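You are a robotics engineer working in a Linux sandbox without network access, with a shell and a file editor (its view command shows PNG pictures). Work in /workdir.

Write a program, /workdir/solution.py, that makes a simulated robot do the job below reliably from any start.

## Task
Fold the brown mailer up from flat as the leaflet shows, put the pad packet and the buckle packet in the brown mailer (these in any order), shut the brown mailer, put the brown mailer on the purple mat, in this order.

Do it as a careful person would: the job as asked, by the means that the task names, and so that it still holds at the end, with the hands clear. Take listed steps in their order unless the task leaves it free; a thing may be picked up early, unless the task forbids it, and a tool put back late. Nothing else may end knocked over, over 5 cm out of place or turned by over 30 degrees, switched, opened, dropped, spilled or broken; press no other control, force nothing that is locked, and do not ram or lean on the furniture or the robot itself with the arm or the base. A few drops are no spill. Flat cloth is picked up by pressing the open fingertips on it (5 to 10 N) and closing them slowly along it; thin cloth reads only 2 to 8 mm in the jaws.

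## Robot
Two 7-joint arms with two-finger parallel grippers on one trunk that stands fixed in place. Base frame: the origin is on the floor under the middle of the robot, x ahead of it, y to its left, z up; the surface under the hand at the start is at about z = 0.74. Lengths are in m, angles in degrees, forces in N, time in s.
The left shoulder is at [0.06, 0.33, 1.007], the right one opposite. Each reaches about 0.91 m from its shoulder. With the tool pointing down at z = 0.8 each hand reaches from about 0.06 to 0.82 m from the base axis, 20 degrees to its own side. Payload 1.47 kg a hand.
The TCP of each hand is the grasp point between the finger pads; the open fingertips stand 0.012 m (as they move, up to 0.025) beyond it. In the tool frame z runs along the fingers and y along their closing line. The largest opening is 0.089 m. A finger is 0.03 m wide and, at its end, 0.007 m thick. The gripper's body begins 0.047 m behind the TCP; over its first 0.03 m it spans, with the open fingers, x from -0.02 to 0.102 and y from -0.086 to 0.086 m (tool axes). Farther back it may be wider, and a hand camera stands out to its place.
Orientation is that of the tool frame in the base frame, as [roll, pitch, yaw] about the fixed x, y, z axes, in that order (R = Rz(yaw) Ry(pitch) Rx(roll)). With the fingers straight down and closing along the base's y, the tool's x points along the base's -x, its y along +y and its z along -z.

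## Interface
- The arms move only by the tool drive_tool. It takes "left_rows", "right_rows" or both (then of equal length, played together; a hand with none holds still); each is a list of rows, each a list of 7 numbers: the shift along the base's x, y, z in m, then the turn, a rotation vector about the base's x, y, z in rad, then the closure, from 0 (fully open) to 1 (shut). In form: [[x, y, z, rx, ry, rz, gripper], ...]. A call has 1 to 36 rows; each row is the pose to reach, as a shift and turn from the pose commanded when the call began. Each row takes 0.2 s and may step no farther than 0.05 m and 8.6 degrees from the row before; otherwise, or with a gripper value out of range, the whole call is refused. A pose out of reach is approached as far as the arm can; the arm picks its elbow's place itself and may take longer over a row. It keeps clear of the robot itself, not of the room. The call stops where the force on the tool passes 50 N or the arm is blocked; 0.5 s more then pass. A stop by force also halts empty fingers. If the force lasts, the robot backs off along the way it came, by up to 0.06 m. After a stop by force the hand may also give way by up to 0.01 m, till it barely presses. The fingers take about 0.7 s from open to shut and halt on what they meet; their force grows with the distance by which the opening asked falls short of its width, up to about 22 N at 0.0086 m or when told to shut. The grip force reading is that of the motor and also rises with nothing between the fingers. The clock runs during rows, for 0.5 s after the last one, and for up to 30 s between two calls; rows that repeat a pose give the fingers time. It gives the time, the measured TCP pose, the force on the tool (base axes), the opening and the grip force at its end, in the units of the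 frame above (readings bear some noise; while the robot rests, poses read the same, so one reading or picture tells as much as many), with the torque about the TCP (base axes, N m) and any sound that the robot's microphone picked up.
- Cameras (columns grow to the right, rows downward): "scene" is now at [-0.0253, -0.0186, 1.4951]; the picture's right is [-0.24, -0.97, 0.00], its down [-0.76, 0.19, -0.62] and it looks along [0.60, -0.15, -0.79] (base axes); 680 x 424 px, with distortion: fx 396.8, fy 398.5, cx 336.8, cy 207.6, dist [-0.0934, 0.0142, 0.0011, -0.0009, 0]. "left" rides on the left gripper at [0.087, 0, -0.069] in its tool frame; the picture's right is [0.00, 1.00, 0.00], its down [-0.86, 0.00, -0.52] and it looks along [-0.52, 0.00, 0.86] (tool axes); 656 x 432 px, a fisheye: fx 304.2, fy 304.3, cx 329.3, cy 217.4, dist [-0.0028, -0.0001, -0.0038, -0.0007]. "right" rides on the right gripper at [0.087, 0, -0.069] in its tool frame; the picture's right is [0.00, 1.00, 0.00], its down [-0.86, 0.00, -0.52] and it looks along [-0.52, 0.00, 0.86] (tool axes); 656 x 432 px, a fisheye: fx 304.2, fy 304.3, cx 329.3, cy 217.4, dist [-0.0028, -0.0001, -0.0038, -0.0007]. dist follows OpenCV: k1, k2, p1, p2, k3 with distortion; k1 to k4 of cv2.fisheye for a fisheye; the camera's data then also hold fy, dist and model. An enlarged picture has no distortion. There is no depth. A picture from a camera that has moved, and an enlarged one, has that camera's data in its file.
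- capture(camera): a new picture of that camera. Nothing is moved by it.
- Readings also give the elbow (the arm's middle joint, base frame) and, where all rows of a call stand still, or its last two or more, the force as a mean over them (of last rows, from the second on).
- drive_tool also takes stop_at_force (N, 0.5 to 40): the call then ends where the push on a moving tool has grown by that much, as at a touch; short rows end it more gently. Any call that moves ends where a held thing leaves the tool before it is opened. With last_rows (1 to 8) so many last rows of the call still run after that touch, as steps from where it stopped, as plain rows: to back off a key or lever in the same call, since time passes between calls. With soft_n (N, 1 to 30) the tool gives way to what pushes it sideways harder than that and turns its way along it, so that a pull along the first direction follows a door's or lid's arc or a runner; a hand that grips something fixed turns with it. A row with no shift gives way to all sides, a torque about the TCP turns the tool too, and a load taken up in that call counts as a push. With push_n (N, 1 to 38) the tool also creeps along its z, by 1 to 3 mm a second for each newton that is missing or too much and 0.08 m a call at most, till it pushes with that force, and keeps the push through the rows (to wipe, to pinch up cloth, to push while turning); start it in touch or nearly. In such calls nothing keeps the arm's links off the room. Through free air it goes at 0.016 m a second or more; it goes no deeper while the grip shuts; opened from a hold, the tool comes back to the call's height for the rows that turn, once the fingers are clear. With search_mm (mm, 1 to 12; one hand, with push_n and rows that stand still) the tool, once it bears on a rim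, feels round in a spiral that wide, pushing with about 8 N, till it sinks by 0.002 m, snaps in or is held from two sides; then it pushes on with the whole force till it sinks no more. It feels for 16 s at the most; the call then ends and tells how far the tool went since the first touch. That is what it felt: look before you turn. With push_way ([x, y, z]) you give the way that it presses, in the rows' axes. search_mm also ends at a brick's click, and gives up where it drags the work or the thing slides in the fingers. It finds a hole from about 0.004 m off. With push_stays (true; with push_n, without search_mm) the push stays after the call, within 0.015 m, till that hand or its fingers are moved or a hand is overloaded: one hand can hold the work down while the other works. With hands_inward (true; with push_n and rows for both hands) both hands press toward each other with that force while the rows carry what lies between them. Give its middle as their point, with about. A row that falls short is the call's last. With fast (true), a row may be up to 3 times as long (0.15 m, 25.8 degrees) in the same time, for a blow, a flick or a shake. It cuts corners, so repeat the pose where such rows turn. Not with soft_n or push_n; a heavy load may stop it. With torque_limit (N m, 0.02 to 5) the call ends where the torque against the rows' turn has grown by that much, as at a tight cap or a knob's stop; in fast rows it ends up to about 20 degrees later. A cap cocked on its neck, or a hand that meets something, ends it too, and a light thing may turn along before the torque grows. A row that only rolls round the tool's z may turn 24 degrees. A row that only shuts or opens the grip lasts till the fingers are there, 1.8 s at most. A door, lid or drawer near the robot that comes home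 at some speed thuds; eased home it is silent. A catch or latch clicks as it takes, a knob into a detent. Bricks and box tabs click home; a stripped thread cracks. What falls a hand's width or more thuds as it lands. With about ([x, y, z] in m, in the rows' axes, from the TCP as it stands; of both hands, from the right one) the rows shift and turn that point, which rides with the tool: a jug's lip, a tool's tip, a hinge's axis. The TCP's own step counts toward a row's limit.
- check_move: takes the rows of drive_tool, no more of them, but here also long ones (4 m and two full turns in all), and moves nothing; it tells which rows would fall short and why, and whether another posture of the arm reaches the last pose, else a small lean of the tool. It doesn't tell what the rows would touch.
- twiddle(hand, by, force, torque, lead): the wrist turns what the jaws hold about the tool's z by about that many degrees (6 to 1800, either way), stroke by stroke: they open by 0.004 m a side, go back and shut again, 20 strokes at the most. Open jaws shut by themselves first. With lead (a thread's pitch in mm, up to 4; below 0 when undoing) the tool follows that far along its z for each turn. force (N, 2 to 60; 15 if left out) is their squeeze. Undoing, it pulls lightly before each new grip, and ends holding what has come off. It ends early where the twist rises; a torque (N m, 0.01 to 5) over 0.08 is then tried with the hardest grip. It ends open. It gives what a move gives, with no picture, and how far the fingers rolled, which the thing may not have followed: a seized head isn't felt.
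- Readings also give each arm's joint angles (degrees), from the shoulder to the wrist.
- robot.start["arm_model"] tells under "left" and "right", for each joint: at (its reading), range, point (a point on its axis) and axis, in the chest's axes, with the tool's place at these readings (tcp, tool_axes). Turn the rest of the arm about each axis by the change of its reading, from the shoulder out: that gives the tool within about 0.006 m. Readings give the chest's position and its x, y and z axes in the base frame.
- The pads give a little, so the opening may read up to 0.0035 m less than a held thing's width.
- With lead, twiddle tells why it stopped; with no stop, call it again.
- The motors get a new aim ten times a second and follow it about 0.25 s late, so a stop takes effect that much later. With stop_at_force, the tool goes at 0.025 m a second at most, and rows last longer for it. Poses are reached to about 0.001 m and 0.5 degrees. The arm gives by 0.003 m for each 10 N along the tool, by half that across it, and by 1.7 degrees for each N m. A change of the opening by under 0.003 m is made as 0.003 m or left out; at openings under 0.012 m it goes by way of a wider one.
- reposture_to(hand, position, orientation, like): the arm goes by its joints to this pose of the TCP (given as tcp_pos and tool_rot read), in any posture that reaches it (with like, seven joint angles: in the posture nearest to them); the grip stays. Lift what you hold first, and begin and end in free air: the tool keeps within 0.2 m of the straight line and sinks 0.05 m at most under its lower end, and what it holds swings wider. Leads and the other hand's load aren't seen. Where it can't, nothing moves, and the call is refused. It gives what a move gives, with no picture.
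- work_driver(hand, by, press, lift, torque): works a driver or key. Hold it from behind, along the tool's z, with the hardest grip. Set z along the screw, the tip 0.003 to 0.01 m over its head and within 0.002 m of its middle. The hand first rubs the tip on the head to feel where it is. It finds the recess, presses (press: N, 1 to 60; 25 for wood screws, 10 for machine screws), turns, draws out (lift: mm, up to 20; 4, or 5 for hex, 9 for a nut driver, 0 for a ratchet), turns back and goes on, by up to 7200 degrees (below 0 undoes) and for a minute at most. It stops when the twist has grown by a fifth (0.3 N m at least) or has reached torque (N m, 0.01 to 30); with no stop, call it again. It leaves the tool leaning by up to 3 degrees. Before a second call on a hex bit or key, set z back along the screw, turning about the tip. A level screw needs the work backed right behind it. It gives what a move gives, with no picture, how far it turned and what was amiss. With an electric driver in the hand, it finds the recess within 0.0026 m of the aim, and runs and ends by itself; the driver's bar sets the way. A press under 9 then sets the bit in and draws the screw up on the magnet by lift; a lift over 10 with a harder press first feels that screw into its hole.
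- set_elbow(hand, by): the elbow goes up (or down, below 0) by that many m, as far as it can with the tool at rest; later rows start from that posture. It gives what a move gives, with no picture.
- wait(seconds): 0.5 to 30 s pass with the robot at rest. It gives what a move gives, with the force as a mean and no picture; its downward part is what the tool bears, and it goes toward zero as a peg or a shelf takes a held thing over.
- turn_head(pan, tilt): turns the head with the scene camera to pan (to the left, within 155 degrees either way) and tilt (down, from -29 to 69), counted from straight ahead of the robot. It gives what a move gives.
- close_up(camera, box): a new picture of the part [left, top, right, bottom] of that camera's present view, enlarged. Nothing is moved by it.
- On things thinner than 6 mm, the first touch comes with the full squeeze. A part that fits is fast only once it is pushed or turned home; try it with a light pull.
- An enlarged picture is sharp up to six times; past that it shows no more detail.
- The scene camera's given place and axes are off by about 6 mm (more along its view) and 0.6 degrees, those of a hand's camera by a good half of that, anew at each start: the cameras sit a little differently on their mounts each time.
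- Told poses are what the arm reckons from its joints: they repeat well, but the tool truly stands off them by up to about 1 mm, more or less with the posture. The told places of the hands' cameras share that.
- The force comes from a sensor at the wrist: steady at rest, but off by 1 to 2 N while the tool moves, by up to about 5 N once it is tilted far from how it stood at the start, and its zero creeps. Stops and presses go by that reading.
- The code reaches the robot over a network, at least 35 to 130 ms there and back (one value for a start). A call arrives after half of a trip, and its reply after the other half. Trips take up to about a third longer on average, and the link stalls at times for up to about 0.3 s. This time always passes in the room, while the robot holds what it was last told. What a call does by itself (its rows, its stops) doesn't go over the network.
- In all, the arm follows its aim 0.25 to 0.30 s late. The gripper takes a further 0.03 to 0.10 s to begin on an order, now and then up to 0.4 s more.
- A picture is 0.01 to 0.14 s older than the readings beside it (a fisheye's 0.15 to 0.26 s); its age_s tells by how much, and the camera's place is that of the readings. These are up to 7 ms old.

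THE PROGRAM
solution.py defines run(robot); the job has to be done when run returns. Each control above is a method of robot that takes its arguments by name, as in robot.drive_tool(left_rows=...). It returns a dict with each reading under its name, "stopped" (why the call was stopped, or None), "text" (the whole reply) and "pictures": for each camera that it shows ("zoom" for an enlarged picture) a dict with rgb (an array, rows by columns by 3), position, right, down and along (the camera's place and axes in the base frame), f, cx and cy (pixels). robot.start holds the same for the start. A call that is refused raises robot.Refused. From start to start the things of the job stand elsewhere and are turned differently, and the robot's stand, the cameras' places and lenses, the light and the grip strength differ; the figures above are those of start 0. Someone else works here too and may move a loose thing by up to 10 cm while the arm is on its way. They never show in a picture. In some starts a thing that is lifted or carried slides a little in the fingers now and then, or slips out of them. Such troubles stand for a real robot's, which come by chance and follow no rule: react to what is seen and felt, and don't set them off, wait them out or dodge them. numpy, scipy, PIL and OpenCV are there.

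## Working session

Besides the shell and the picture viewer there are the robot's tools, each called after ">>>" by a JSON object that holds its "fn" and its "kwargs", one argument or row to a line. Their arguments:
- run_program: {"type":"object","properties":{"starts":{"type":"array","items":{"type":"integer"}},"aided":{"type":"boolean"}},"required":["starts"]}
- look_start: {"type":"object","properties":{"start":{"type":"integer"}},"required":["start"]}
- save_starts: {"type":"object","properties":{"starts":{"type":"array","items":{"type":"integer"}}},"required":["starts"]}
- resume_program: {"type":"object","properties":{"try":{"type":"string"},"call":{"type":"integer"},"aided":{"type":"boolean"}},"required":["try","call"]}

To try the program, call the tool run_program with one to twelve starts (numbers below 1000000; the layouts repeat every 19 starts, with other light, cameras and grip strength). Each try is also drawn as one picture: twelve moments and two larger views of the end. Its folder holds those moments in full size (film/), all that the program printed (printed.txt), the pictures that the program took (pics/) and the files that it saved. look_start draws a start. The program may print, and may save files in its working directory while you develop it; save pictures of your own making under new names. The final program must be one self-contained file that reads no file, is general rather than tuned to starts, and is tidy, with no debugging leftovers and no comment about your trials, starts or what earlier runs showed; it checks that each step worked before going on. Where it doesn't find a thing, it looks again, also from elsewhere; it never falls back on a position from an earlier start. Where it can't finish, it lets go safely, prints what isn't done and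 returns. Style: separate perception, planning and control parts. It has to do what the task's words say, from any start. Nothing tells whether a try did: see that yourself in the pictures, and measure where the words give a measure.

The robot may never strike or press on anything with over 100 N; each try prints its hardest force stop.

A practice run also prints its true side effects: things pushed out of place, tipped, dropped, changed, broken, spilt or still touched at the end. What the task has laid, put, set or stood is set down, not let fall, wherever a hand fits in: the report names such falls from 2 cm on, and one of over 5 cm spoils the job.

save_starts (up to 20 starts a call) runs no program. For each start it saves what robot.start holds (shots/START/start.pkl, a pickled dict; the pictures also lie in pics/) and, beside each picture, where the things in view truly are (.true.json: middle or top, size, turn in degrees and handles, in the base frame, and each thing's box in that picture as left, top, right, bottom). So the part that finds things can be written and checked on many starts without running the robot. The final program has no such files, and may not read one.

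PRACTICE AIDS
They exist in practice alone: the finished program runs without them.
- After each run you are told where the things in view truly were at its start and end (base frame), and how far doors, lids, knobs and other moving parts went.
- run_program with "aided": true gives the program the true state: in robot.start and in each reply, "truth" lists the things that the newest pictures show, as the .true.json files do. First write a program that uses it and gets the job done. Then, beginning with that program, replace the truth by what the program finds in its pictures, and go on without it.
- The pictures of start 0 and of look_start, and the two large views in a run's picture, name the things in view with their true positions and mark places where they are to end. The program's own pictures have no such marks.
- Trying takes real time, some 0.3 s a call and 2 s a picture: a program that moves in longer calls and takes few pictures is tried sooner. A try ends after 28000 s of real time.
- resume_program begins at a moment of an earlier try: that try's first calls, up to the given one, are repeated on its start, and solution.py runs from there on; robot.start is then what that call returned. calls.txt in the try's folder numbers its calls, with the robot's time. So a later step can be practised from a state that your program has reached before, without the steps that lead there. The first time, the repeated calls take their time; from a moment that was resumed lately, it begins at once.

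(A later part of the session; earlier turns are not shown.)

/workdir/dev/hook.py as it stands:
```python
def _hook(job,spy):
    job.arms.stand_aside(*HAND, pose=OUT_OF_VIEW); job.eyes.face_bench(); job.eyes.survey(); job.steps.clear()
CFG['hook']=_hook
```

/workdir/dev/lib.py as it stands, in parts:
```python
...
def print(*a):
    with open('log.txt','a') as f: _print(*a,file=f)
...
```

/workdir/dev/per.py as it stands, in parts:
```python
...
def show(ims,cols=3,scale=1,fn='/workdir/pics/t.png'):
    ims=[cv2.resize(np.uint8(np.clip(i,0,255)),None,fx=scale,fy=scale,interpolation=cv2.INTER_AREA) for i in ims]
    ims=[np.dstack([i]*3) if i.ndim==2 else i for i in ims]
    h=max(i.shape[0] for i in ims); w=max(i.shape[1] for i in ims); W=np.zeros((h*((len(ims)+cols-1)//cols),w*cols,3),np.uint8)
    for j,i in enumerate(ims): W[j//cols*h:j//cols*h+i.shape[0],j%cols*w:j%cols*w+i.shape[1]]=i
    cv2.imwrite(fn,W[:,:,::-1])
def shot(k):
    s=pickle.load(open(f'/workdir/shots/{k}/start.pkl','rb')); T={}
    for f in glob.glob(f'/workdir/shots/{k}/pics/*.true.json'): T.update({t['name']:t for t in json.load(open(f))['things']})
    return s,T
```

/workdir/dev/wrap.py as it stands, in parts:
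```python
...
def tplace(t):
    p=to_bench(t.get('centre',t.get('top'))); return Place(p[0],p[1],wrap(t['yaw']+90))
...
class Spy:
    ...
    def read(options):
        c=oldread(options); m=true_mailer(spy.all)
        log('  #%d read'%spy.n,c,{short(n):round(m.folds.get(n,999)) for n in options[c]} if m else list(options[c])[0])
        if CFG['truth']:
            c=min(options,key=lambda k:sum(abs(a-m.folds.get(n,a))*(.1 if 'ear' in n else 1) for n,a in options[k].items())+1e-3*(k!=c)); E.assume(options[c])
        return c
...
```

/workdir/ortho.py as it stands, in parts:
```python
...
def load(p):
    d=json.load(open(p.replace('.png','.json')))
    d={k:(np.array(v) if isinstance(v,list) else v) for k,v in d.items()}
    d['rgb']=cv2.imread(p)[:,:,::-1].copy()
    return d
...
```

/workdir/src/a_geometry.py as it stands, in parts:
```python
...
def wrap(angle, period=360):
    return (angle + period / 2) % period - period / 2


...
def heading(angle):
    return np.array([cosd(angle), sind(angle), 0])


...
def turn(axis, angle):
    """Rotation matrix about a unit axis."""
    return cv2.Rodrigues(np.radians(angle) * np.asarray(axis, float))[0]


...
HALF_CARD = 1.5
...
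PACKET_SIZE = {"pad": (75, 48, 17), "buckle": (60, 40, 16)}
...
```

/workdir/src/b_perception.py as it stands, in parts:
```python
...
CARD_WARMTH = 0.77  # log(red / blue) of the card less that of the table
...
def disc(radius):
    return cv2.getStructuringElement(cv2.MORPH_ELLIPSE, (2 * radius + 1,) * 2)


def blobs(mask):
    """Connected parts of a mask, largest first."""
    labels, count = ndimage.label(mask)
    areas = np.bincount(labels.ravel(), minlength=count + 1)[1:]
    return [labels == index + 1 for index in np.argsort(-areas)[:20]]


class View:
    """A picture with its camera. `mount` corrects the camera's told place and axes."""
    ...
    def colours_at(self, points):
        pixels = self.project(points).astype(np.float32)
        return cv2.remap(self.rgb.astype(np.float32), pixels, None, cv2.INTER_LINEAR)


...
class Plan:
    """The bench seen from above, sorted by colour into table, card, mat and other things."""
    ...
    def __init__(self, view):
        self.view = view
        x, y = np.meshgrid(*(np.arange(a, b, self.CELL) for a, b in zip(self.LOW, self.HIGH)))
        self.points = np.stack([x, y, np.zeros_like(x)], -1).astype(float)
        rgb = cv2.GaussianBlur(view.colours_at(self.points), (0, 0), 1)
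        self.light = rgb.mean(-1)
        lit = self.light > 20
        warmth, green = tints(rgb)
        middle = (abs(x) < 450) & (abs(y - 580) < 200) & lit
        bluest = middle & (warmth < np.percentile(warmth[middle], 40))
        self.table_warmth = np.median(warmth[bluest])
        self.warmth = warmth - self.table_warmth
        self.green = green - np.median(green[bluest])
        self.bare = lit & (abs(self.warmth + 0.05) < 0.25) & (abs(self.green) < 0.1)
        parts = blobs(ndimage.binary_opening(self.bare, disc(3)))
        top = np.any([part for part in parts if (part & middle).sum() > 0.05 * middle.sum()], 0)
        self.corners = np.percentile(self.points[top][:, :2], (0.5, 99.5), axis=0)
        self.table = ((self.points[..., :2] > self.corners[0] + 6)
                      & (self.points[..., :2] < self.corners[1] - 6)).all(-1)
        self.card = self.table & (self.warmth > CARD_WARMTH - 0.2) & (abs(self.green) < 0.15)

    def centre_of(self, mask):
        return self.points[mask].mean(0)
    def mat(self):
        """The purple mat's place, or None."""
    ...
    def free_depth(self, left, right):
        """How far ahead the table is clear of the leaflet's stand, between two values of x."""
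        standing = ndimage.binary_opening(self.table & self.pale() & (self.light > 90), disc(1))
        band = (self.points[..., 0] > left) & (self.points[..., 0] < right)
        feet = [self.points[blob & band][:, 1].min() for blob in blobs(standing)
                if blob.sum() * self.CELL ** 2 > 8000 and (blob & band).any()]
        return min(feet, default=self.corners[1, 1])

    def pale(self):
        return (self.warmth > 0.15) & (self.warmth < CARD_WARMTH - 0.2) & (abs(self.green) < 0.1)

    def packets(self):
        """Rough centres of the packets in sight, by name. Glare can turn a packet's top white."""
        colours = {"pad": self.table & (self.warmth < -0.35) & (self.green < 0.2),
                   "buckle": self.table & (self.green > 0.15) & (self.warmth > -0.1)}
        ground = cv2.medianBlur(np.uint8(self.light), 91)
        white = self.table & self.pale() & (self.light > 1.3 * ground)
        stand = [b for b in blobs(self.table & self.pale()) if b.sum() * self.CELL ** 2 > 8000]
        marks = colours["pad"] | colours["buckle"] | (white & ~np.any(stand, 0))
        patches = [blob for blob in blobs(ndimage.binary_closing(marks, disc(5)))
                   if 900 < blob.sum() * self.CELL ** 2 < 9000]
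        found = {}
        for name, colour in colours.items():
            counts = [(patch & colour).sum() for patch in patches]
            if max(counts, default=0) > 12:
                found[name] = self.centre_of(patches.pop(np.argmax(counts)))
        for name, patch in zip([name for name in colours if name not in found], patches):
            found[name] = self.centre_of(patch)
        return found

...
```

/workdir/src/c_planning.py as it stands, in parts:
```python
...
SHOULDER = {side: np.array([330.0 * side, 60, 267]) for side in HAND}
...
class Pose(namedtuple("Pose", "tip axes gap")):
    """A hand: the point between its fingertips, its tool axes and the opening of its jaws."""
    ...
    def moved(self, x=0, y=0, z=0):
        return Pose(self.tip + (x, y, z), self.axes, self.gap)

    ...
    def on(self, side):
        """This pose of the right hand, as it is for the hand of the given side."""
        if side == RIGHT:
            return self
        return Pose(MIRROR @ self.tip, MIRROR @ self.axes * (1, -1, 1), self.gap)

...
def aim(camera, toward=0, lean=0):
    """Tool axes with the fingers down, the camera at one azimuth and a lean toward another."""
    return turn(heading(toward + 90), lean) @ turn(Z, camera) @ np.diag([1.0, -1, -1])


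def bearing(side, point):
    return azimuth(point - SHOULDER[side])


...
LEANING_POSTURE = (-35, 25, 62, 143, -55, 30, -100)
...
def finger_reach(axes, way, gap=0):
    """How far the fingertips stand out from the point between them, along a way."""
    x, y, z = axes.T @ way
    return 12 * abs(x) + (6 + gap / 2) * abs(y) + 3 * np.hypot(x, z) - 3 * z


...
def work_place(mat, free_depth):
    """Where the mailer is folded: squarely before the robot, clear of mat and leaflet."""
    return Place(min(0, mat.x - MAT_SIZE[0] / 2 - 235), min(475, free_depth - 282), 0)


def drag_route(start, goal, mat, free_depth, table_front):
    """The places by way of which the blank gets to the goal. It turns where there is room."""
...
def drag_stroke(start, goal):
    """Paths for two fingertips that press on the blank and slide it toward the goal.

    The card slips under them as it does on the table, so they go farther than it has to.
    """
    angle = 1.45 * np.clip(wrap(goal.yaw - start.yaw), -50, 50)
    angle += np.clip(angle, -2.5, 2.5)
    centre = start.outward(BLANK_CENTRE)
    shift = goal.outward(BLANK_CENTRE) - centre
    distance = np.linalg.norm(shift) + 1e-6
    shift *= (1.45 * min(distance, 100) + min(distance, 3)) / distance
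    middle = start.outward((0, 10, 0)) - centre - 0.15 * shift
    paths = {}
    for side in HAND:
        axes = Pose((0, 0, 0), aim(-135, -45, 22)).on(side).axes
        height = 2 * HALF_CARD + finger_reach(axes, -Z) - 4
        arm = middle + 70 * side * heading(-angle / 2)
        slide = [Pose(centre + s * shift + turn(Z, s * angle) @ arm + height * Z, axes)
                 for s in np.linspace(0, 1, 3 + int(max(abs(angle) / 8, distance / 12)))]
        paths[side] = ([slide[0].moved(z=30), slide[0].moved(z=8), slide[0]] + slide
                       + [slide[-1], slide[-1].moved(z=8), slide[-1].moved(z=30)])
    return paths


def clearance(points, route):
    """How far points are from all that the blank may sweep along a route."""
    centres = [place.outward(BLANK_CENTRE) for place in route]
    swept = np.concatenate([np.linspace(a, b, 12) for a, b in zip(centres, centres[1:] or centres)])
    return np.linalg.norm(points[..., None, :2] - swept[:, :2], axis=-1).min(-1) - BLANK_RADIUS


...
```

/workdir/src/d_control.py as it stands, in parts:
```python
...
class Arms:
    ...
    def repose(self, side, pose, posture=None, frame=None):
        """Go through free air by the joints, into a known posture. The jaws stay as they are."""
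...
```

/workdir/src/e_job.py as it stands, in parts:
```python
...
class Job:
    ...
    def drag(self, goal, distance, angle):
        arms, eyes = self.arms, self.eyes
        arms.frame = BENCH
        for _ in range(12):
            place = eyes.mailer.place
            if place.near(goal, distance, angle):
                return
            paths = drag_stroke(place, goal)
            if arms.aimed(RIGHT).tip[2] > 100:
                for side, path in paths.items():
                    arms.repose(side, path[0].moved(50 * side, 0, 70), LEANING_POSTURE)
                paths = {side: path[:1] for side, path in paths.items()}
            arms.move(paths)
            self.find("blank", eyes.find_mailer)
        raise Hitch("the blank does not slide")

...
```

>>> {"fn": "run_program", "kwargs": {
  "starts": [8,9,17,0],
  "aided": true
}}

```text
start 8: the program ran to its end; ended at 7 s after 4 calls; force stops 0; side effects: none; picture: runs/050_start8/film.png
truly, at the start (base frame, m): brown mailer middle [0.43, -0.156, 0.742], turned -60.0 degrees; pad packet middle [0.345, 0.15, 0.748], turned 4.0 degrees; brown mailer inside top [0.434, -0.154, 0.743], turned -60.0 degrees; buckle packet middle [0.55, 0.197, 0.748], turned -36.0 degrees; purple mat top [0.47, -0.45, 0.742], turned -90.0 degrees; brown mailer right inner wall middle [0.52, -0.311, 0.743], turned to 0.0 degrees (shut 90.0, open 0.0); brown mailer right wall top middle [0.505, -0.285, 0.743], turned to 0.0 degrees (shut 90.0, open 0.0); brown mailer right outer wall middle [0.489, -0.257, 0.742], turned to 1.1 degrees (shut 90.0, open 0.0); brown mailer right front ear middle [0.416, -0.288, 0.742], turned to -0.0 degrees (shut 90.0, open 0.0); brown mailer left lid wing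 middle [0.518, 0.008, 0.742], turned to 0.0 degrees (shut 90.0, open 0.0); brown mailer left back ear middle [0.444, -0.024, 0.742], turned to 0.0 degrees (shut 90.0, open 0.0); brown mailer right back ear middle [0.552, -0.209, 0.742], turned to -0.0 degrees (shut 90.0, open 0.0); brown mailer left inner wall middle [0.34, 0.0, 0.742], turned to 0.0 degrees (shut 90.0, open 0.0); brown mailer left wall top middle [0.355, -0.027, 0.742], turned to 0.0 degrees (shut 90.0, open 0.0); brown mailer left outer wall middle [0.371, -0.055, 0.742], turned to 0.0 degrees (shut 90.0, open 0.0); brown mailer lid middle [0.567, -0.076, 0.742], turned to -0.0 degrees (shut 90.0, open 0.0)
truly, at the end (base frame, m): brown mailer middle [0.43, -0.156, 0.742], turned -60.0 degrees; pad packet middle [0.345, 0.15, 0.748], turned 4.0 degrees; brown mailer inside top [0.434, -0.154, 0.743], turned -60.0 degrees; buckle packet middle [0.55, 0.197, 0.748], turned -36.0 degrees; purple mat top [0.47, -0.45, 0.742], turned -90.0 degrees; brown mailer right front ear middle [0.416, -0.288, 0.742], turned to -0.0 degrees (shut 90.0, open 0.0); brown mailer right inner wall middle [0.52, -0.311, 0.743], turned to 0.0 degrees (shut 90.0, open 0.0); brown mailer right wall top middle [0.505, -0.285, 0.743], turned to 0.0 degrees (shut 90.0, open 0.0); lamp box middle [0.36, 0.671, 0.761], turned -3.0 degrees; brown mailer right outer wall middle [0.489, -0.257, 0.742], turned to 1.1 degrees (shut 90.0, open 0.0); brown mailer front wall middle [0.361, -0.196, 0.742], turned to -0.0 degrees (shut 90.0, open 0.0); header sign middle [0.54, 0.695, 0.785], turned 0.0 degrees; brown mailer right back ear middle [0.552, -0.209, 0.742], turned to -0.0 degrees (shut 90.0, open 0.0); pad box middle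 [0.36, 0.759, 0.756], turned -2.0 degrees; brown mailer left front ear middle [0.308, -0.102, 0.742], turned to 0.0 degrees (shut 90.0, open 0.0); brown mailer back wall middle [0.499, -0.116, 0.742], turned to -0.0 degrees (shut 90.0, open 0.0)
truly, parts that move: brown mailer right inner wall turns from 90 (shut) to 0 (open) degrees: 0 at the start, 0 to 0 on the way, 0 at the end; brown mailer right wall top turns from 90 (shut) to 0 (open) degrees: 0 at the start, 0 to 0 on the way, 0 at the end; brown mailer right outer wall turns from 90 (shut) to 0 (open) degrees: 1.1 at the start, 1.1 to 1.1 on the way, 1.1 at the end; brown mailer right front ear turns from 90 (shut) to 0 (open) degrees: -0 at the start, -0 to -0 on the way, -0 at the end; brown mailer left lid wing turns from 90 (shut) to 0 (open) degrees: 0 at the start, 0 to 0 on the way, 0 at the end; brown mailer left back ear turns from 90 (shut) to 0 (open) degrees: 0 at the start, 0 to 0 on the way, 0 at the end; brown mailer right back ear turns from 90 (shut) to 0 (open) degrees: -0 at the start, -0 to -0 on the way, -0 at the end; brown mailer left inner wall turns from 90 (shut) to 0 (open) degrees: 0 at the start, 0 to 0 on the way, 0 at the end

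start 9: the program ran to its end; ended at 7 s after 4 calls; force stops 0; side effects: none; picture: runs/050_start9/film.png
truly, at the start (base frame, m): brown mailer middle [0.458, -0.076, 0.741], turned -19.0 degrees; pad packet middle [0.355, 0.307, 0.748], turned 22.0 degrees; brown mailer inside top [0.46, -0.072, 0.743], turned -19.0 degrees; buckle packet middle [0.64, 0.28, 0.748], turned 134.0 degrees; purple mat top [0.47, -0.35, 0.742], turned -90.0 degrees; brown mailer left lid wing middle [0.418, 0.106, 0.741], turned to 0.0 degrees (shut 90.0, open 0.0); brown mailer front wall middle [0.432, -0.151, 0.741], turned to 0.0 degrees (shut 90.0, open 0.0); brown mailer tuck flap middle [0.535, 0.144, 0.741], turned to -0.0 degrees (shut 90.0, open 0.0); brown mailer lid middle [0.51, 0.074, 0.741], turned to -0.0 degrees (shut 90.0, open 0.0); brown mailer left front ear middle [0.331, -0.115, 0.741], turned to -0.0 degrees (shut 90.0, open 0.0); brown mailer right front ear middle [0.534, -0.186, 0.741], turned to -0.0 degrees (shut 90.0, open 0.0); brown mailer left back ear middle [0.383, 0.034, 0.741], turned to 0.0 degrees (shut 90.0, open 0.0); brown mailer back wall middle [0.485, 0.0, 0.741], turned to -0.0 degrees (shut 90.0, open 0.0); brown mailer left outer wall middle [0.348, -0.038, 0.741], turned to -0.0 degrees (shut 90.0, open 0.0); brown mailer right outer wall middle [0.569, -0.115, 0.741], turned to -0.0 degrees (shut 90.0, open 0.0); brown mailer left wall top middle [0.318, -0.027, 0.741], turned to -0.0 degrees (shut 90.0, open 0.0)
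truly, at the end (base frame, m): brown mailer middle [0.458, -0.076, 0.741], turned -19.0 degrees; pad packet middle [0.355, 0.307, 0.748], turned 22.0 degrees; brown mailer inside top [0.46, -0.072, 0.743], turned -19.0 degrees; buckle packet middle [0.64, 0.28, 0.748], turned 134.0 degrees; purple mat top [0.47, -0.35, 0.742], turned -90.0 degrees; brown mailer front wall middle [0.432, -0.151, 0.741], turned to 0.0 degrees (shut 90.0, open 0.0); brown mailer right front ear middle [0.534, -0.186, 0.741], turned to -0.0 degrees (shut 90.0, open 0.0); brown mailer left front ear middle [0.331, -0.115, 0.741], turned to -0.0 degrees (shut 90.0, open 0.0); lamp box middle [0.36, 0.771, 0.761], turned -3.0 degrees; brown mailer left lid wing middle [0.418, 0.106, 0.741], turned to 0.0 degrees (shut 90.0, open 0.0); brown mailer tuck flap middle [0.535, 0.144, 0.741], turned to -0.0 degrees (shut 90.0, open 0.0)
truly, parts that move: brown mailer left lid wing turns from 90 (shut) to 0 (open) degrees: 0 at the start, 0 to 0 on the way, 0 at the end; brown mailer front wall turns from 90 (shut) to 0 (open) degrees: 0 at the start, 0 to 0 on the way, 0 at the end; brown mailer tuck flap turns from 90 (shut) to 0 (open) degrees: -0 at the start, -0 to -0 on the way, -0 at the end; brown mailer lid turns from 90 (shut) to 0 (open) degrees: -0 at the start, -0 to -0 on the way, -0 at the end; brown mailer left front ear turns from 90 (shut) to 0 (open) degrees: -0 at the start, -0 to -0 on the way, -0 at the end; brown mailer right front ear turns from 90 (shut) to 0 (open) degrees: -0 at the start, -0 to -0 on the way, -0 at the end; brown mailer left back ear turns from 90 (shut) to 0 (open) degrees: 0 at the start, 0 to 0 on the way, 0 at the end; brown mailer back wall turns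 from 90 (shut) to 0 (open) degrees: -0 at the start, -0 to -0 on the way, -0 at the end

start 17: the program ran to its end; ended at 6 s after 4 calls; force stops 0; side effects: none; picture: runs/050_start17/film.png
truly, at the start (base frame, m): brown mailer middle [0.422, 0.023, 0.741], turned -113.0 degrees; pad packet middle [0.326, 0.306, 0.748], turned 27.0 degrees; brown mailer inside top [0.426, 0.022, 0.743], turned -113.0 degrees; buckle packet middle [0.641, 0.149, 0.748], turned -164.0 degrees; purple mat top [0.47, -0.4, 0.742], turned -90.0 degrees; brown mailer left inner wall middle [0.492, 0.189, 0.741], turned to -0.0 degrees (shut 90.0, open 0.0); brown mailer left wall top middle [0.48, 0.16, 0.741], turned to -0.0 degrees (shut 90.0, open 0.0); brown mailer left front ear middle [0.391, 0.153, 0.741], turned to -0.0 degrees (shut 90.0, open 0.0); brown mailer right back ear middle [0.453, -0.106, 0.741], turned to 0.0 degrees (shut 90.0, open 0.0); brown mailer left outer wall middle [0.467, 0.131, 0.741], turned to -0.0 degrees (shut 90.0, open 0.0); brown mailer right wall top middle [0.364, -0.114, 0.741], turned to -0.0 degrees (shut 90.0, open 0.0); brown mailer right inner wall middle [0.352, -0.143, 0.741], turned to -0.0 degrees (shut 90.0, open 0.0); brown mailer right outer wall middle [0.377, -0.085, 0.741], turned to -0.0 degrees (shut 90.0, open 0.0); brown mailer right lid wing middle [0.53, -0.129, 0.741], turned to 0.0 degrees (shut 90.0, open 0.0); brown mailer back wall middle [0.496, -0.008, 0.741], turned to -0.0 degrees (shut 90.0, open 0.0); brown mailer left back ear middle [0.536, 0.092, 0.741], turned to 0.0 degrees (shut 90.0, open 0.0)
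truly, at the end (base frame, m): brown mailer middle [0.422, 0.023, 0.741], turned -113.0 degrees; pad packet middle [0.326, 0.306, 0.748], turned 27.0 degrees; brown mailer inside top [0.426, 0.022, 0.743], turned -113.0 degrees; buckle packet middle [0.641, 0.149, 0.748], turned -164.0 degrees; purple mat top [0.47, -0.4, 0.742], turned -90.0 degrees; lamp box middle [0.36, 0.721, 0.761], turned -3.0 degrees; brown mailer left inner wall middle [0.492, 0.189, 0.741], turned to -0.0 degrees (shut 90.0, open 0.0); brown mailer left front ear middle [0.391, 0.153, 0.741], turned to -0.0 degrees (shut 90.0, open 0.0); brown mailer right inner wall middle [0.352, -0.143, 0.741], turned to -0.0 degrees (shut 90.0, open 0.0); brown mailer left wall top middle [0.48, 0.16, 0.741], turned to -0.0 degrees (shut 90.0, open 0.0); brown mailer right wall top middle [0.364, -0.114, 0.741], turned to -0.0 degrees (shut 90.0, open 0.0); brown mailer left outer wall middle [0.467, 0.131, 0.741], turned to -0.0 degrees (shut 90.0, open 0.0); header sign middle [0.54, 0.745, 0.785], turned 0.0 degrees; brown mailer right back ear middle [0.453, -0.106, 0.741], turned to 0.0 degrees (shut 90.0, open 0.0); brown mailer right outer wall middle [0.377, -0.085, 0.741], turned to -0.0 degrees (shut 90.0, open 0.0); brown mailer right lid wing middle [0.53, -0.129, 0.741], turned to 0.0 degrees (shut 90.0, open 0.0)
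truly, parts that move: brown mailer left inner wall turns from 90 (shut) to 0 (open) degrees: -0 at the start, -0 to -0 on the way, -0 at the end; brown mailer left wall top turns from 90 (shut) to 0 (open) degrees: -0 at the start, -0 to -0 on the way, -0 at the end; brown mailer left front ear turns from 90 (shut) to 0 (open) degrees: -0 at the start, -0 to -0 on the way, -0 at the end; brown mailer right back ear turns from 90 (shut) to 0 (open) degrees: 0 at the start, 0 to 0 on the way, 0 at the end; brown mailer left outer wall turns from 90 (shut) to 0 (open) degrees: -0 at the start, -0 to -0 on the way, -0 at the end; brown mailer right wall top turns from 90 (shut) to 0 (open) degrees: -0 at the start, -0 to -0 on the way, -0 at the end; brown mailer right inner wall turns from 90 (shut) to 0 (open) degrees: -0 at the start, -0 to -0 on the way, -0 at the end; brown mailer right outer wall turns from 90 (shut) to 0 (open) degrees: -0 at the start, -0 to -0 on the way, -0 at the end

start 0: the program ran to its end; ended at 7 s after 4 calls; force stops 0; side effects: none; picture: runs/050_start0/film.png
truly, at the start (base frame, m): brown mailer middle [0.697, -0.086, 0.741], turned 92.0 degrees; pad packet middle [0.518, 0.122, 0.748], turned -80.0 degrees; brown mailer inside top [0.693, -0.086, 0.743], turned 92.0 degrees; buckle packet middle [0.478, 0.209, 0.748], turned -5.0 degrees; purple mat top [0.62, -0.45, 0.742], turned -90.0 degrees; brown mailer right lid wing middle [0.535, 0.006, 0.741], turned to 0.0 degrees (shut 90.0, open 0.0); brown mailer left lid wing middle [0.542, -0.189, 0.741], turned to 0.0 degrees (shut 90.0, open 0.0); brown mailer right back ear middle [0.615, 0.019, 0.741], turned to 0.0 degrees (shut 90.0, open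 0.0); brown mailer tuck flap middle [0.464, -0.094, 0.741], turned to -0.0 degrees (shut 90.0, open 0.0); brown mailer lid middle [0.539, -0.091, 0.741], turned to -0.0 degrees (shut 90.0, open 0.0); brown mailer left back ear middle [0.623, -0.196, 0.741], turned to 0.0 degrees (shut 90.0, open 0.0); brown mailer right inner wall middle [0.691, 0.094, 0.741], turned to -0.0 degrees (shut 90.0, open 0.0); brown mailer right wall top middle [0.692, 0.063, 0.741], turned to -0.0 degrees (shut 90.0, open 0.0); brown mailer right outer wall middle [0.693, 0.031, 0.741], turned to -0.0 degrees (shut 90.0, open 0.0); brown mailer back wall middle [0.617, -0.089, 0.741], turned to -0.0 degrees (shut 90.0, open 0.0); brown mailer left wall top middle [0.703, -0.235, 0.741], turned to -0.0 degrees (shut 90.0, open 0.0)
truly, at the end (base frame, m): brown mailer middle [0.697, -0.086, 0.741], turned 92.0 degrees; pad packet middle [0.518, 0.122, 0.748], turned -80.0 degrees; brown mailer inside top [0.693, -0.086, 0.743], turned 92.0 degrees; buckle packet middle [0.478, 0.209, 0.748], turned -5.0 degrees; purple mat top [0.62, -0.45, 0.742], turned -90.0 degrees; lamp box middle [0.51, 0.671, 0.761], turned -3.0 degrees; brown mailer left lid wing middle [0.542, -0.189, 0.741], turned to 0.0 degrees (shut 90.0, open 0.0); brown mailer tuck flap middle [0.464, -0.094, 0.741], turned to -0.0 degrees (shut 90.0, open 0.0); pad box middle [0.51, 0.759, 0.756], turned -2.0 degrees; brown mailer left back ear middle [0.623, -0.196, 0.741], turned to 0.0 degrees (shut 90.0, open 0.0)
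truly, parts that move: brown mailer right lid wing turns from 90 (shut) to 0 (open) degrees: 0 at the start, 0 to 0 on the way, 0 at the end; brown mailer left lid wing turns from 90 (shut) to 0 (open) degrees: 0 at the start, 0 to 0 on the way, 0 at the end; brown mailer right back ear turns from 90 (shut) to 0 (open) degrees: 0 at the start, 0 to 0 on the way, 0 at the end; brown mailer tuck flap turns from 90 (shut) to 0 (open) degrees: -0 at the start, -0 to -0 on the way, -0 at the end; brown mailer lid turns from 90 (shut) to 0 (open) degrees: -0 at the start, -0 to -0 on the way, -0 at the end; brown mailer left back ear turns from 90 (shut) to 0 (open) degrees: 0 at the start, 0 to 0 on the way, 0 at the end; brown mailer right inner wall turns from 90 (shut) to 0 (open) degrees: -0 at the start, -0 to -0 on the way, -0 at the end; brown mailer right wall top turns from 90 (shut) to 0 (open) degrees: -0 at the start, -0 to -0 on the way, -0 at the end
```

```bash
cd /workdir; ls -d runs/05*; for d in runs/05*; do cat $d/log.txt; done
```

```text
runs/050_start0
runs/050_start17
runs/050_start8
runs/050_start9
#4 t=7 real=13 END
#4 t=6 real=12 END
#4 t=7 real=15 END
#4 t=7 real=14 END
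```

```bash
cd /workdir; for d in runs/050*; do stat -c '%y %n' $d/log.txt $d/film.png | cut -c12-19,36-; done; cat > /tmp/a.py <<'E'
exec(open('/workdir/dev/per.py').read())
ims=[]
for f in sorted(glob.glob('/workdir/runs/050*/004_scene.pkl'))+['/workdir/runs/049_start10/004_scene.pkl']:
    d=pickle.load(open(f,'rb')); v=View(d['pic'],'scene',np.zeros(6)); P=Plan(v)
    print(f[14:26],P.free_depth(-200,160),P.corners.ravel(),P.mat())
    rgb=v.colours_at(P.points)[::-1]
    st=ndimage.binary_opening(P.table & P.pale() & (P.light > 90), disc(1))[::-1]
    ims+=[rgb,np.dstack([st*255,P.card[::-1]*255,P.bare[::-1]*255])]
show(ims,4,.5)
E
python3 /tmp/a.py
```

```text
03:09:52 runs/050_start0/log.txt
00:00:00 runs/050_start0/film.png
03:09:52 runs/050_start17/log.txt
00:00:00 runs/050_start17/film.png
03:09:51 runs/050_start8/log.txt
00:00:00 runs/050_start8/film.png
03:09:55 runs/050_start9/log.txt
00:00:00 runs/050_start9/film.png
050_start0/0 436.0 [-488.  386.  716. 1094.] Place(x=458.7314453125, y=625.8573608398438, yaw=0.5729386806488037)
050_start17/ 288.0 [-542.  248.  650.  960.] Place(x=397.0, y=475.0, yaw=0.0)
050_start8/0 272.0 [-492.  230.  694.  934.] Place(x=445.99993896484375, y=452.99993896484375, yaw=0.0)
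050_start9/0 252.0 [-572.  244.  618.  950.] Place(x=359.0, y=476.0, yaw=0.0)
049_start10/ 362.0 [-602.  346.  608. 1084.] Place(x=349.0, y=578.0, yaw=0.0)
```

View /workdir/pics/t.png

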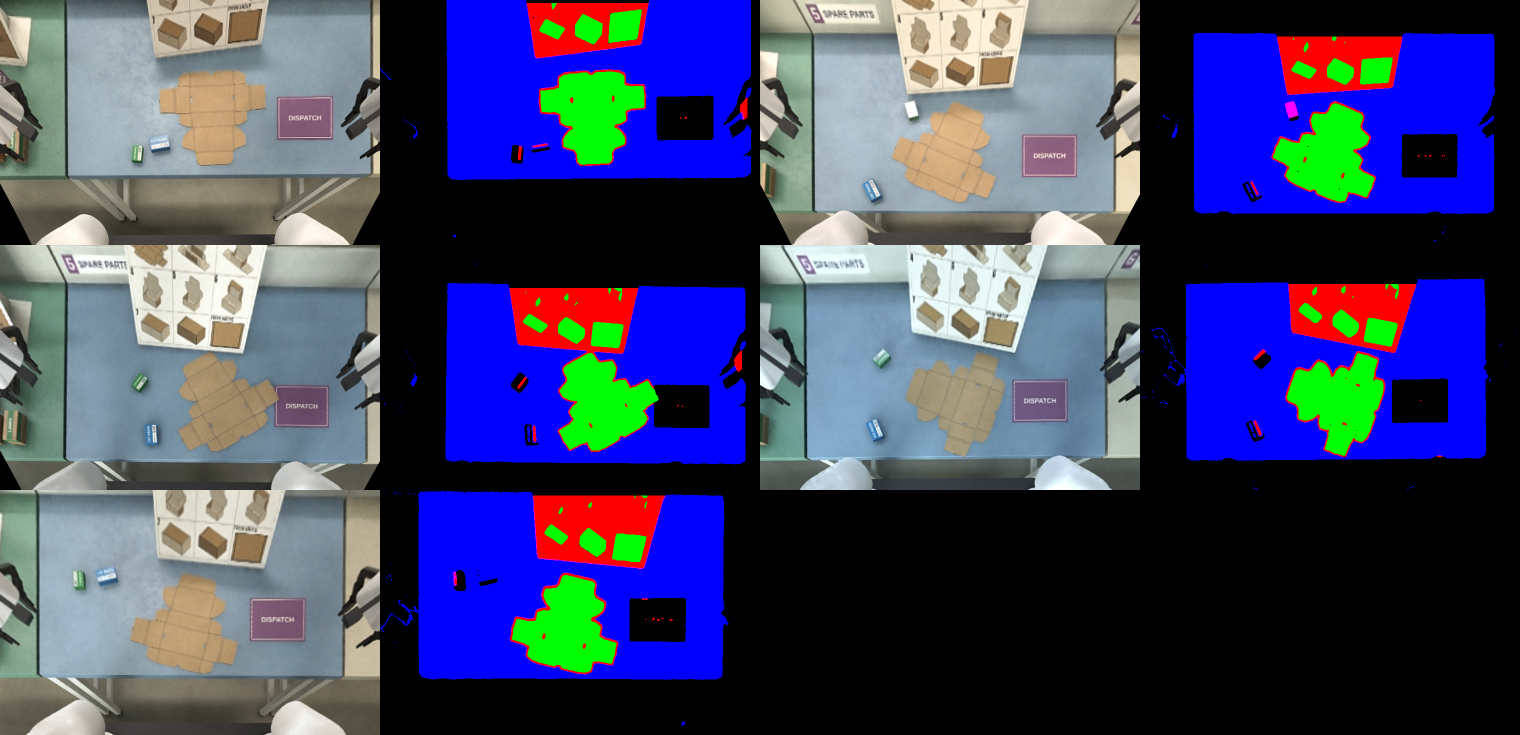

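```bash
cd /workdir; rm dev/hook.py
python3 - <<'E'
import re
def sub(f,a,b):
    s=open(f).read(); assert s.count(a)==1,(f,a,s.count(a)); open(f,'w').write(s.replace(a,b))
P='src/b_perception.py'
sub(P,'''        standing = ndimage.binary_opening(self.table & self.pale() & (self.light > 90), disc(1))
        band = (self.points[..., 0] > left) & (self.points[..., 0] < right)
        feet = [self.points[blob & band][:, 1].min() for blob in blobs(standing)
                if blob.sum() * self.CELL ** 2 > 8000 and (blob & band).any()]
        return min(feet, default=self.corners[1, 1])

    def pale(self):
        return (self.warmth > 0.15) & (self.warmth < CARD_WARMTH - 0.2) & (abs(self.green) < 0.1)
''','''        x, y, _ = self.points[self.leaflet()].T
        return y[(x > left) & (x < right)].min(initial=self.corners[1, 1])

    def leaflet(self):
        """The large pale thing that stands at the back of the table."""
        back = self.points[..., 1] > self.corners[1, 1] - 40
        mask = np.zeros_like(back)
        for blob in blobs(ndimage.binary_opening(self.pale, disc(4))):
            if blob.sum() * self.CELL ** 2 > 8000 and (blob & back).any():
                mask |= blob
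        return ndimage.binary_fill_holes(mask)
''')
sub(P,'''        self.card = self.table & (self.warmth > CARD_WARMTH - 0.2) & (abs(self.green) < 0.15)
''','''        self.card = self.table & (self.warmth > CARD_WARMTH - 0.2) & (abs(self.green) < 0.15)
        self.pale = self.table & ~self.card & (self.warmth > 0.15) & (abs(self.green) < 0.1)
''')
sub(P,'''        white = self.table & self.pale() & (self.light > 1.3 * ground)
        stand = [b for b in blobs(self.table & self.pale()) if b.sum() * self.CELL ** 2 > 8000]
        marks = colours["pad"] | colours["buckle"] | (white & ~np.any(stand, 0))
''','''        white = self.pale & (self.light > 1.3 * ground)
        marks = colours["pad"] | colours["buckle"] | white
        marks &= ~ndimage.binary_dilation(self.leaflet(), disc(5))
''')
C='src/c_planning.py'
sub(C,'''        axes = Pose((0, 0, 0), aim(-135, -45, 22)).on(side).axes
        height = 2 * HALF_CARD + finger_reach(axes, -Z) - 4
        arm = middle + 70 * side * heading(-angle / 2)
        slide = [Pose(centre + s * shift + turn(Z, s * angle) @ arm + height * Z, axes)
                 for s in np.linspace(0, 1, 3 + int(max(abs(angle) / 8, distance / 12)))]
''','''        arm = middle + 72 * side * heading(-angle / 2)
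        spots = [centre + s * shift + turn(Z, s * angle) @ arm
                 for s in np.linspace(0, 1, 3 + int(max(abs(angle) / 8, min(distance, 100) / 12)))]
        reach = np.linalg.norm((spots - SHOULDER[side])[:, :2], axis=1).max()
        axes = turn(Y, 8 * side) @ aim(-90 - 35 * side, bearing(side, spots[0]) + 180,
                                       np.interp(reach, (620, 760), (0, 28)))
        height = 2 * HALF_CARD + finger_reach(axes, -Z) - 4
        slide = [Pose(spot + height * Z, axes) for spot in spots]
''')
sub('src/e_job.py','arms.repose(side, path[0].moved(50 * side, 0, 70), LEANING_POSTURE)','arms.repose(side, path[0].moved(50 * side, 0, 70))')
E
cat > sub.py <<'E'
FILES=dict(G='/workdir/src/a_geometry.py',P='/workdir/src/b_perception.py',C='/workdir/src/c_planning.py',D='/workdir/src/d_control.py',J='/workdir/src/e_job.py',W='/workdir/dev/wrap.py')
def sub(f,a,b):
    f=FILES.get(f,f); s=open(f).read(); assert s.count(a)==1,(f,a,s.count(a)); open(f,'w').write(s.replace(a,b))
def between(f,a,z,b):
    f=FILES.get(f,f); s=open(f).read(); assert s.count(a)==1,(f,a,s.count(a)); i=s.index(a); j=s.index(z,i+1); open(f,'w').write(s[:i]+b+s[j:])
E
cat > /tmp/a.py <<'E'
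exec(open('/workdir/dev/per.py').read()); exec(open('/workdir/src/c_planning.py').read())
for f in sorted(glob.glob('/workdir/runs/050*/004_scene.pkl'))+['/workdir/runs/049_start10/004_scene.pkl']:
    d=pickle.load(open(f,'rb')); v=View(d['pic'],'scene',np.zeros(6)); P=Plan(v)
    print(f[14:26],P.free_depth(-200,160),P.packets())
for k in range(19):
    s,T=shot(k); P=Plan(View(s['pictures']['scene'],'scene',np.zeros(6))); dep=P.free_depth(-200,160); mat=tplace(T['purple mat']); st=tplace(T['brown mailer'])
    r=[st]+drag_route(st,work_place(mat,dep),mat,dep,mat.y-225)
    print(k,dep,'front',round(mat.y-225),[tuple(int(a) for a in p) for p in r],[int(clearance(tplace(T[n+' packet']).origin,r)) for n in PACKET_SIZE if n+' packet' in T])
E
python3 /tmp/a.py
```

```text
050_start0/0 866.0 {'pad': array([-122.6,  505.9,    0. ]), 'buckle': array([-211.9,  480.5,    0. ])}
050_start17/ 720.0 {'pad': array([-313.9,  329.3,    0. ]), 'buckle': array([-152.8,  653.9,    0. ])}
050_start8/0 666.0 {'pad': array([-158.,  338.,    0.]), 'buckle': array([-201.9,  547.4,    0. ])}
050_start9/0 686.0 {'pad': array([-301.5,  353.6,    0. ]), 'buckle': array([-272.5,  638.6,    0. ])}
049_start10/ 798.0 {'pad': array([-326.1,  731.4,    0. ]), 'buckle': array([-439.4,  735. ,    0. ])}
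0 734.0 front 395 [(86, 697, -178), (-1, 530, -178), (0, 445, 0), (0, 452, 0)] [-101, -16]
1 842.0 front 345 [(129, 477, -7), (0, 475, 0)] [-23, 98]
2 686.0 front 395 [(-60, 537, 33), (-32, 404, 33), (-56, 397, 0), (-45, 404, 0)] [34, 86]
3 784.0 front 345 [(86, 482, -4), (0, 475, 0)] [95, -7]
4 608.0 front 345 [(103, 525, 44), (29, 331, 44), (0, 319, 0), (0, 326, 0)] [-31, 204]
5 710.0 front 295 [(47, 467, -46), (-30, 434, -46), (0, 421, 0), (0, 428, 0)] [3, -43]
6 722.0 front 345 [(-32, 514, 21), (9, 436, 21), (-6, 433, 0), (0, 440, 0)] [66, 31]
7 648.0 front 395 [(83, 567, 27), (19, 364, 27), (0, 359, 0), (0, 366, 0)] [130, 148]
8 648.0 front 245 [(156, 430, 30), (21, 365, 30), (0, 359, 0), (0, 366, 0)] [-65, 16]
9 680.0 front 245 [(76, 458, 71), (34, 420, 71), (-6, 391, 0), (0, 398, 0)] [85, 116]
10 690.0 front 345 [(-19, 483, -13), (0, 408, 0)] [145, 230]
11 674.0 front 345 [(35, 520, -28), (-25, 390, -28), (-6, 385, 0), (0, 392, 0)] [124, 15]
12 616.0 front 395 [(-97, 617, -61), (-37, 349, -61), (0, 327, 0), (0, 334, 0)] [63, 67]
13 750.0 front 295 [(43, 478, -80), (-41, 496, -80), (0, 461, 0), (0, 468, 0)] [0, -23]
14 792.0 front 345 [(29, 576, -44), (-35, 494, -44), (-6, 482, 0), (0, 475, 0)] [86, -3]
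15 734.0 front 295 [(28, 533, -89), (-42, 487, -89), (0, 445, 0), (0, 452, 0)] [28, -45]
16 744.0 front 345 [(-54, 539, 44), (-26, 467, 44), (-56, 455, 0), (-45, 462, 0)] [137, 17]
17 720.0 front 245 [(-23, 422, -23), (-16, 434, -23), (0, 431, 0), (0, 438, 0)] [102, -6]
18 700.0 front 345 [(87, 606, -134), (-30, 483, -134), (0, 411, 0), (0, 418, 0)] [41, -7]
```

```bash
cd /workdir; ./mk "truth=True,tries=2"
```

```text
(no output)
```

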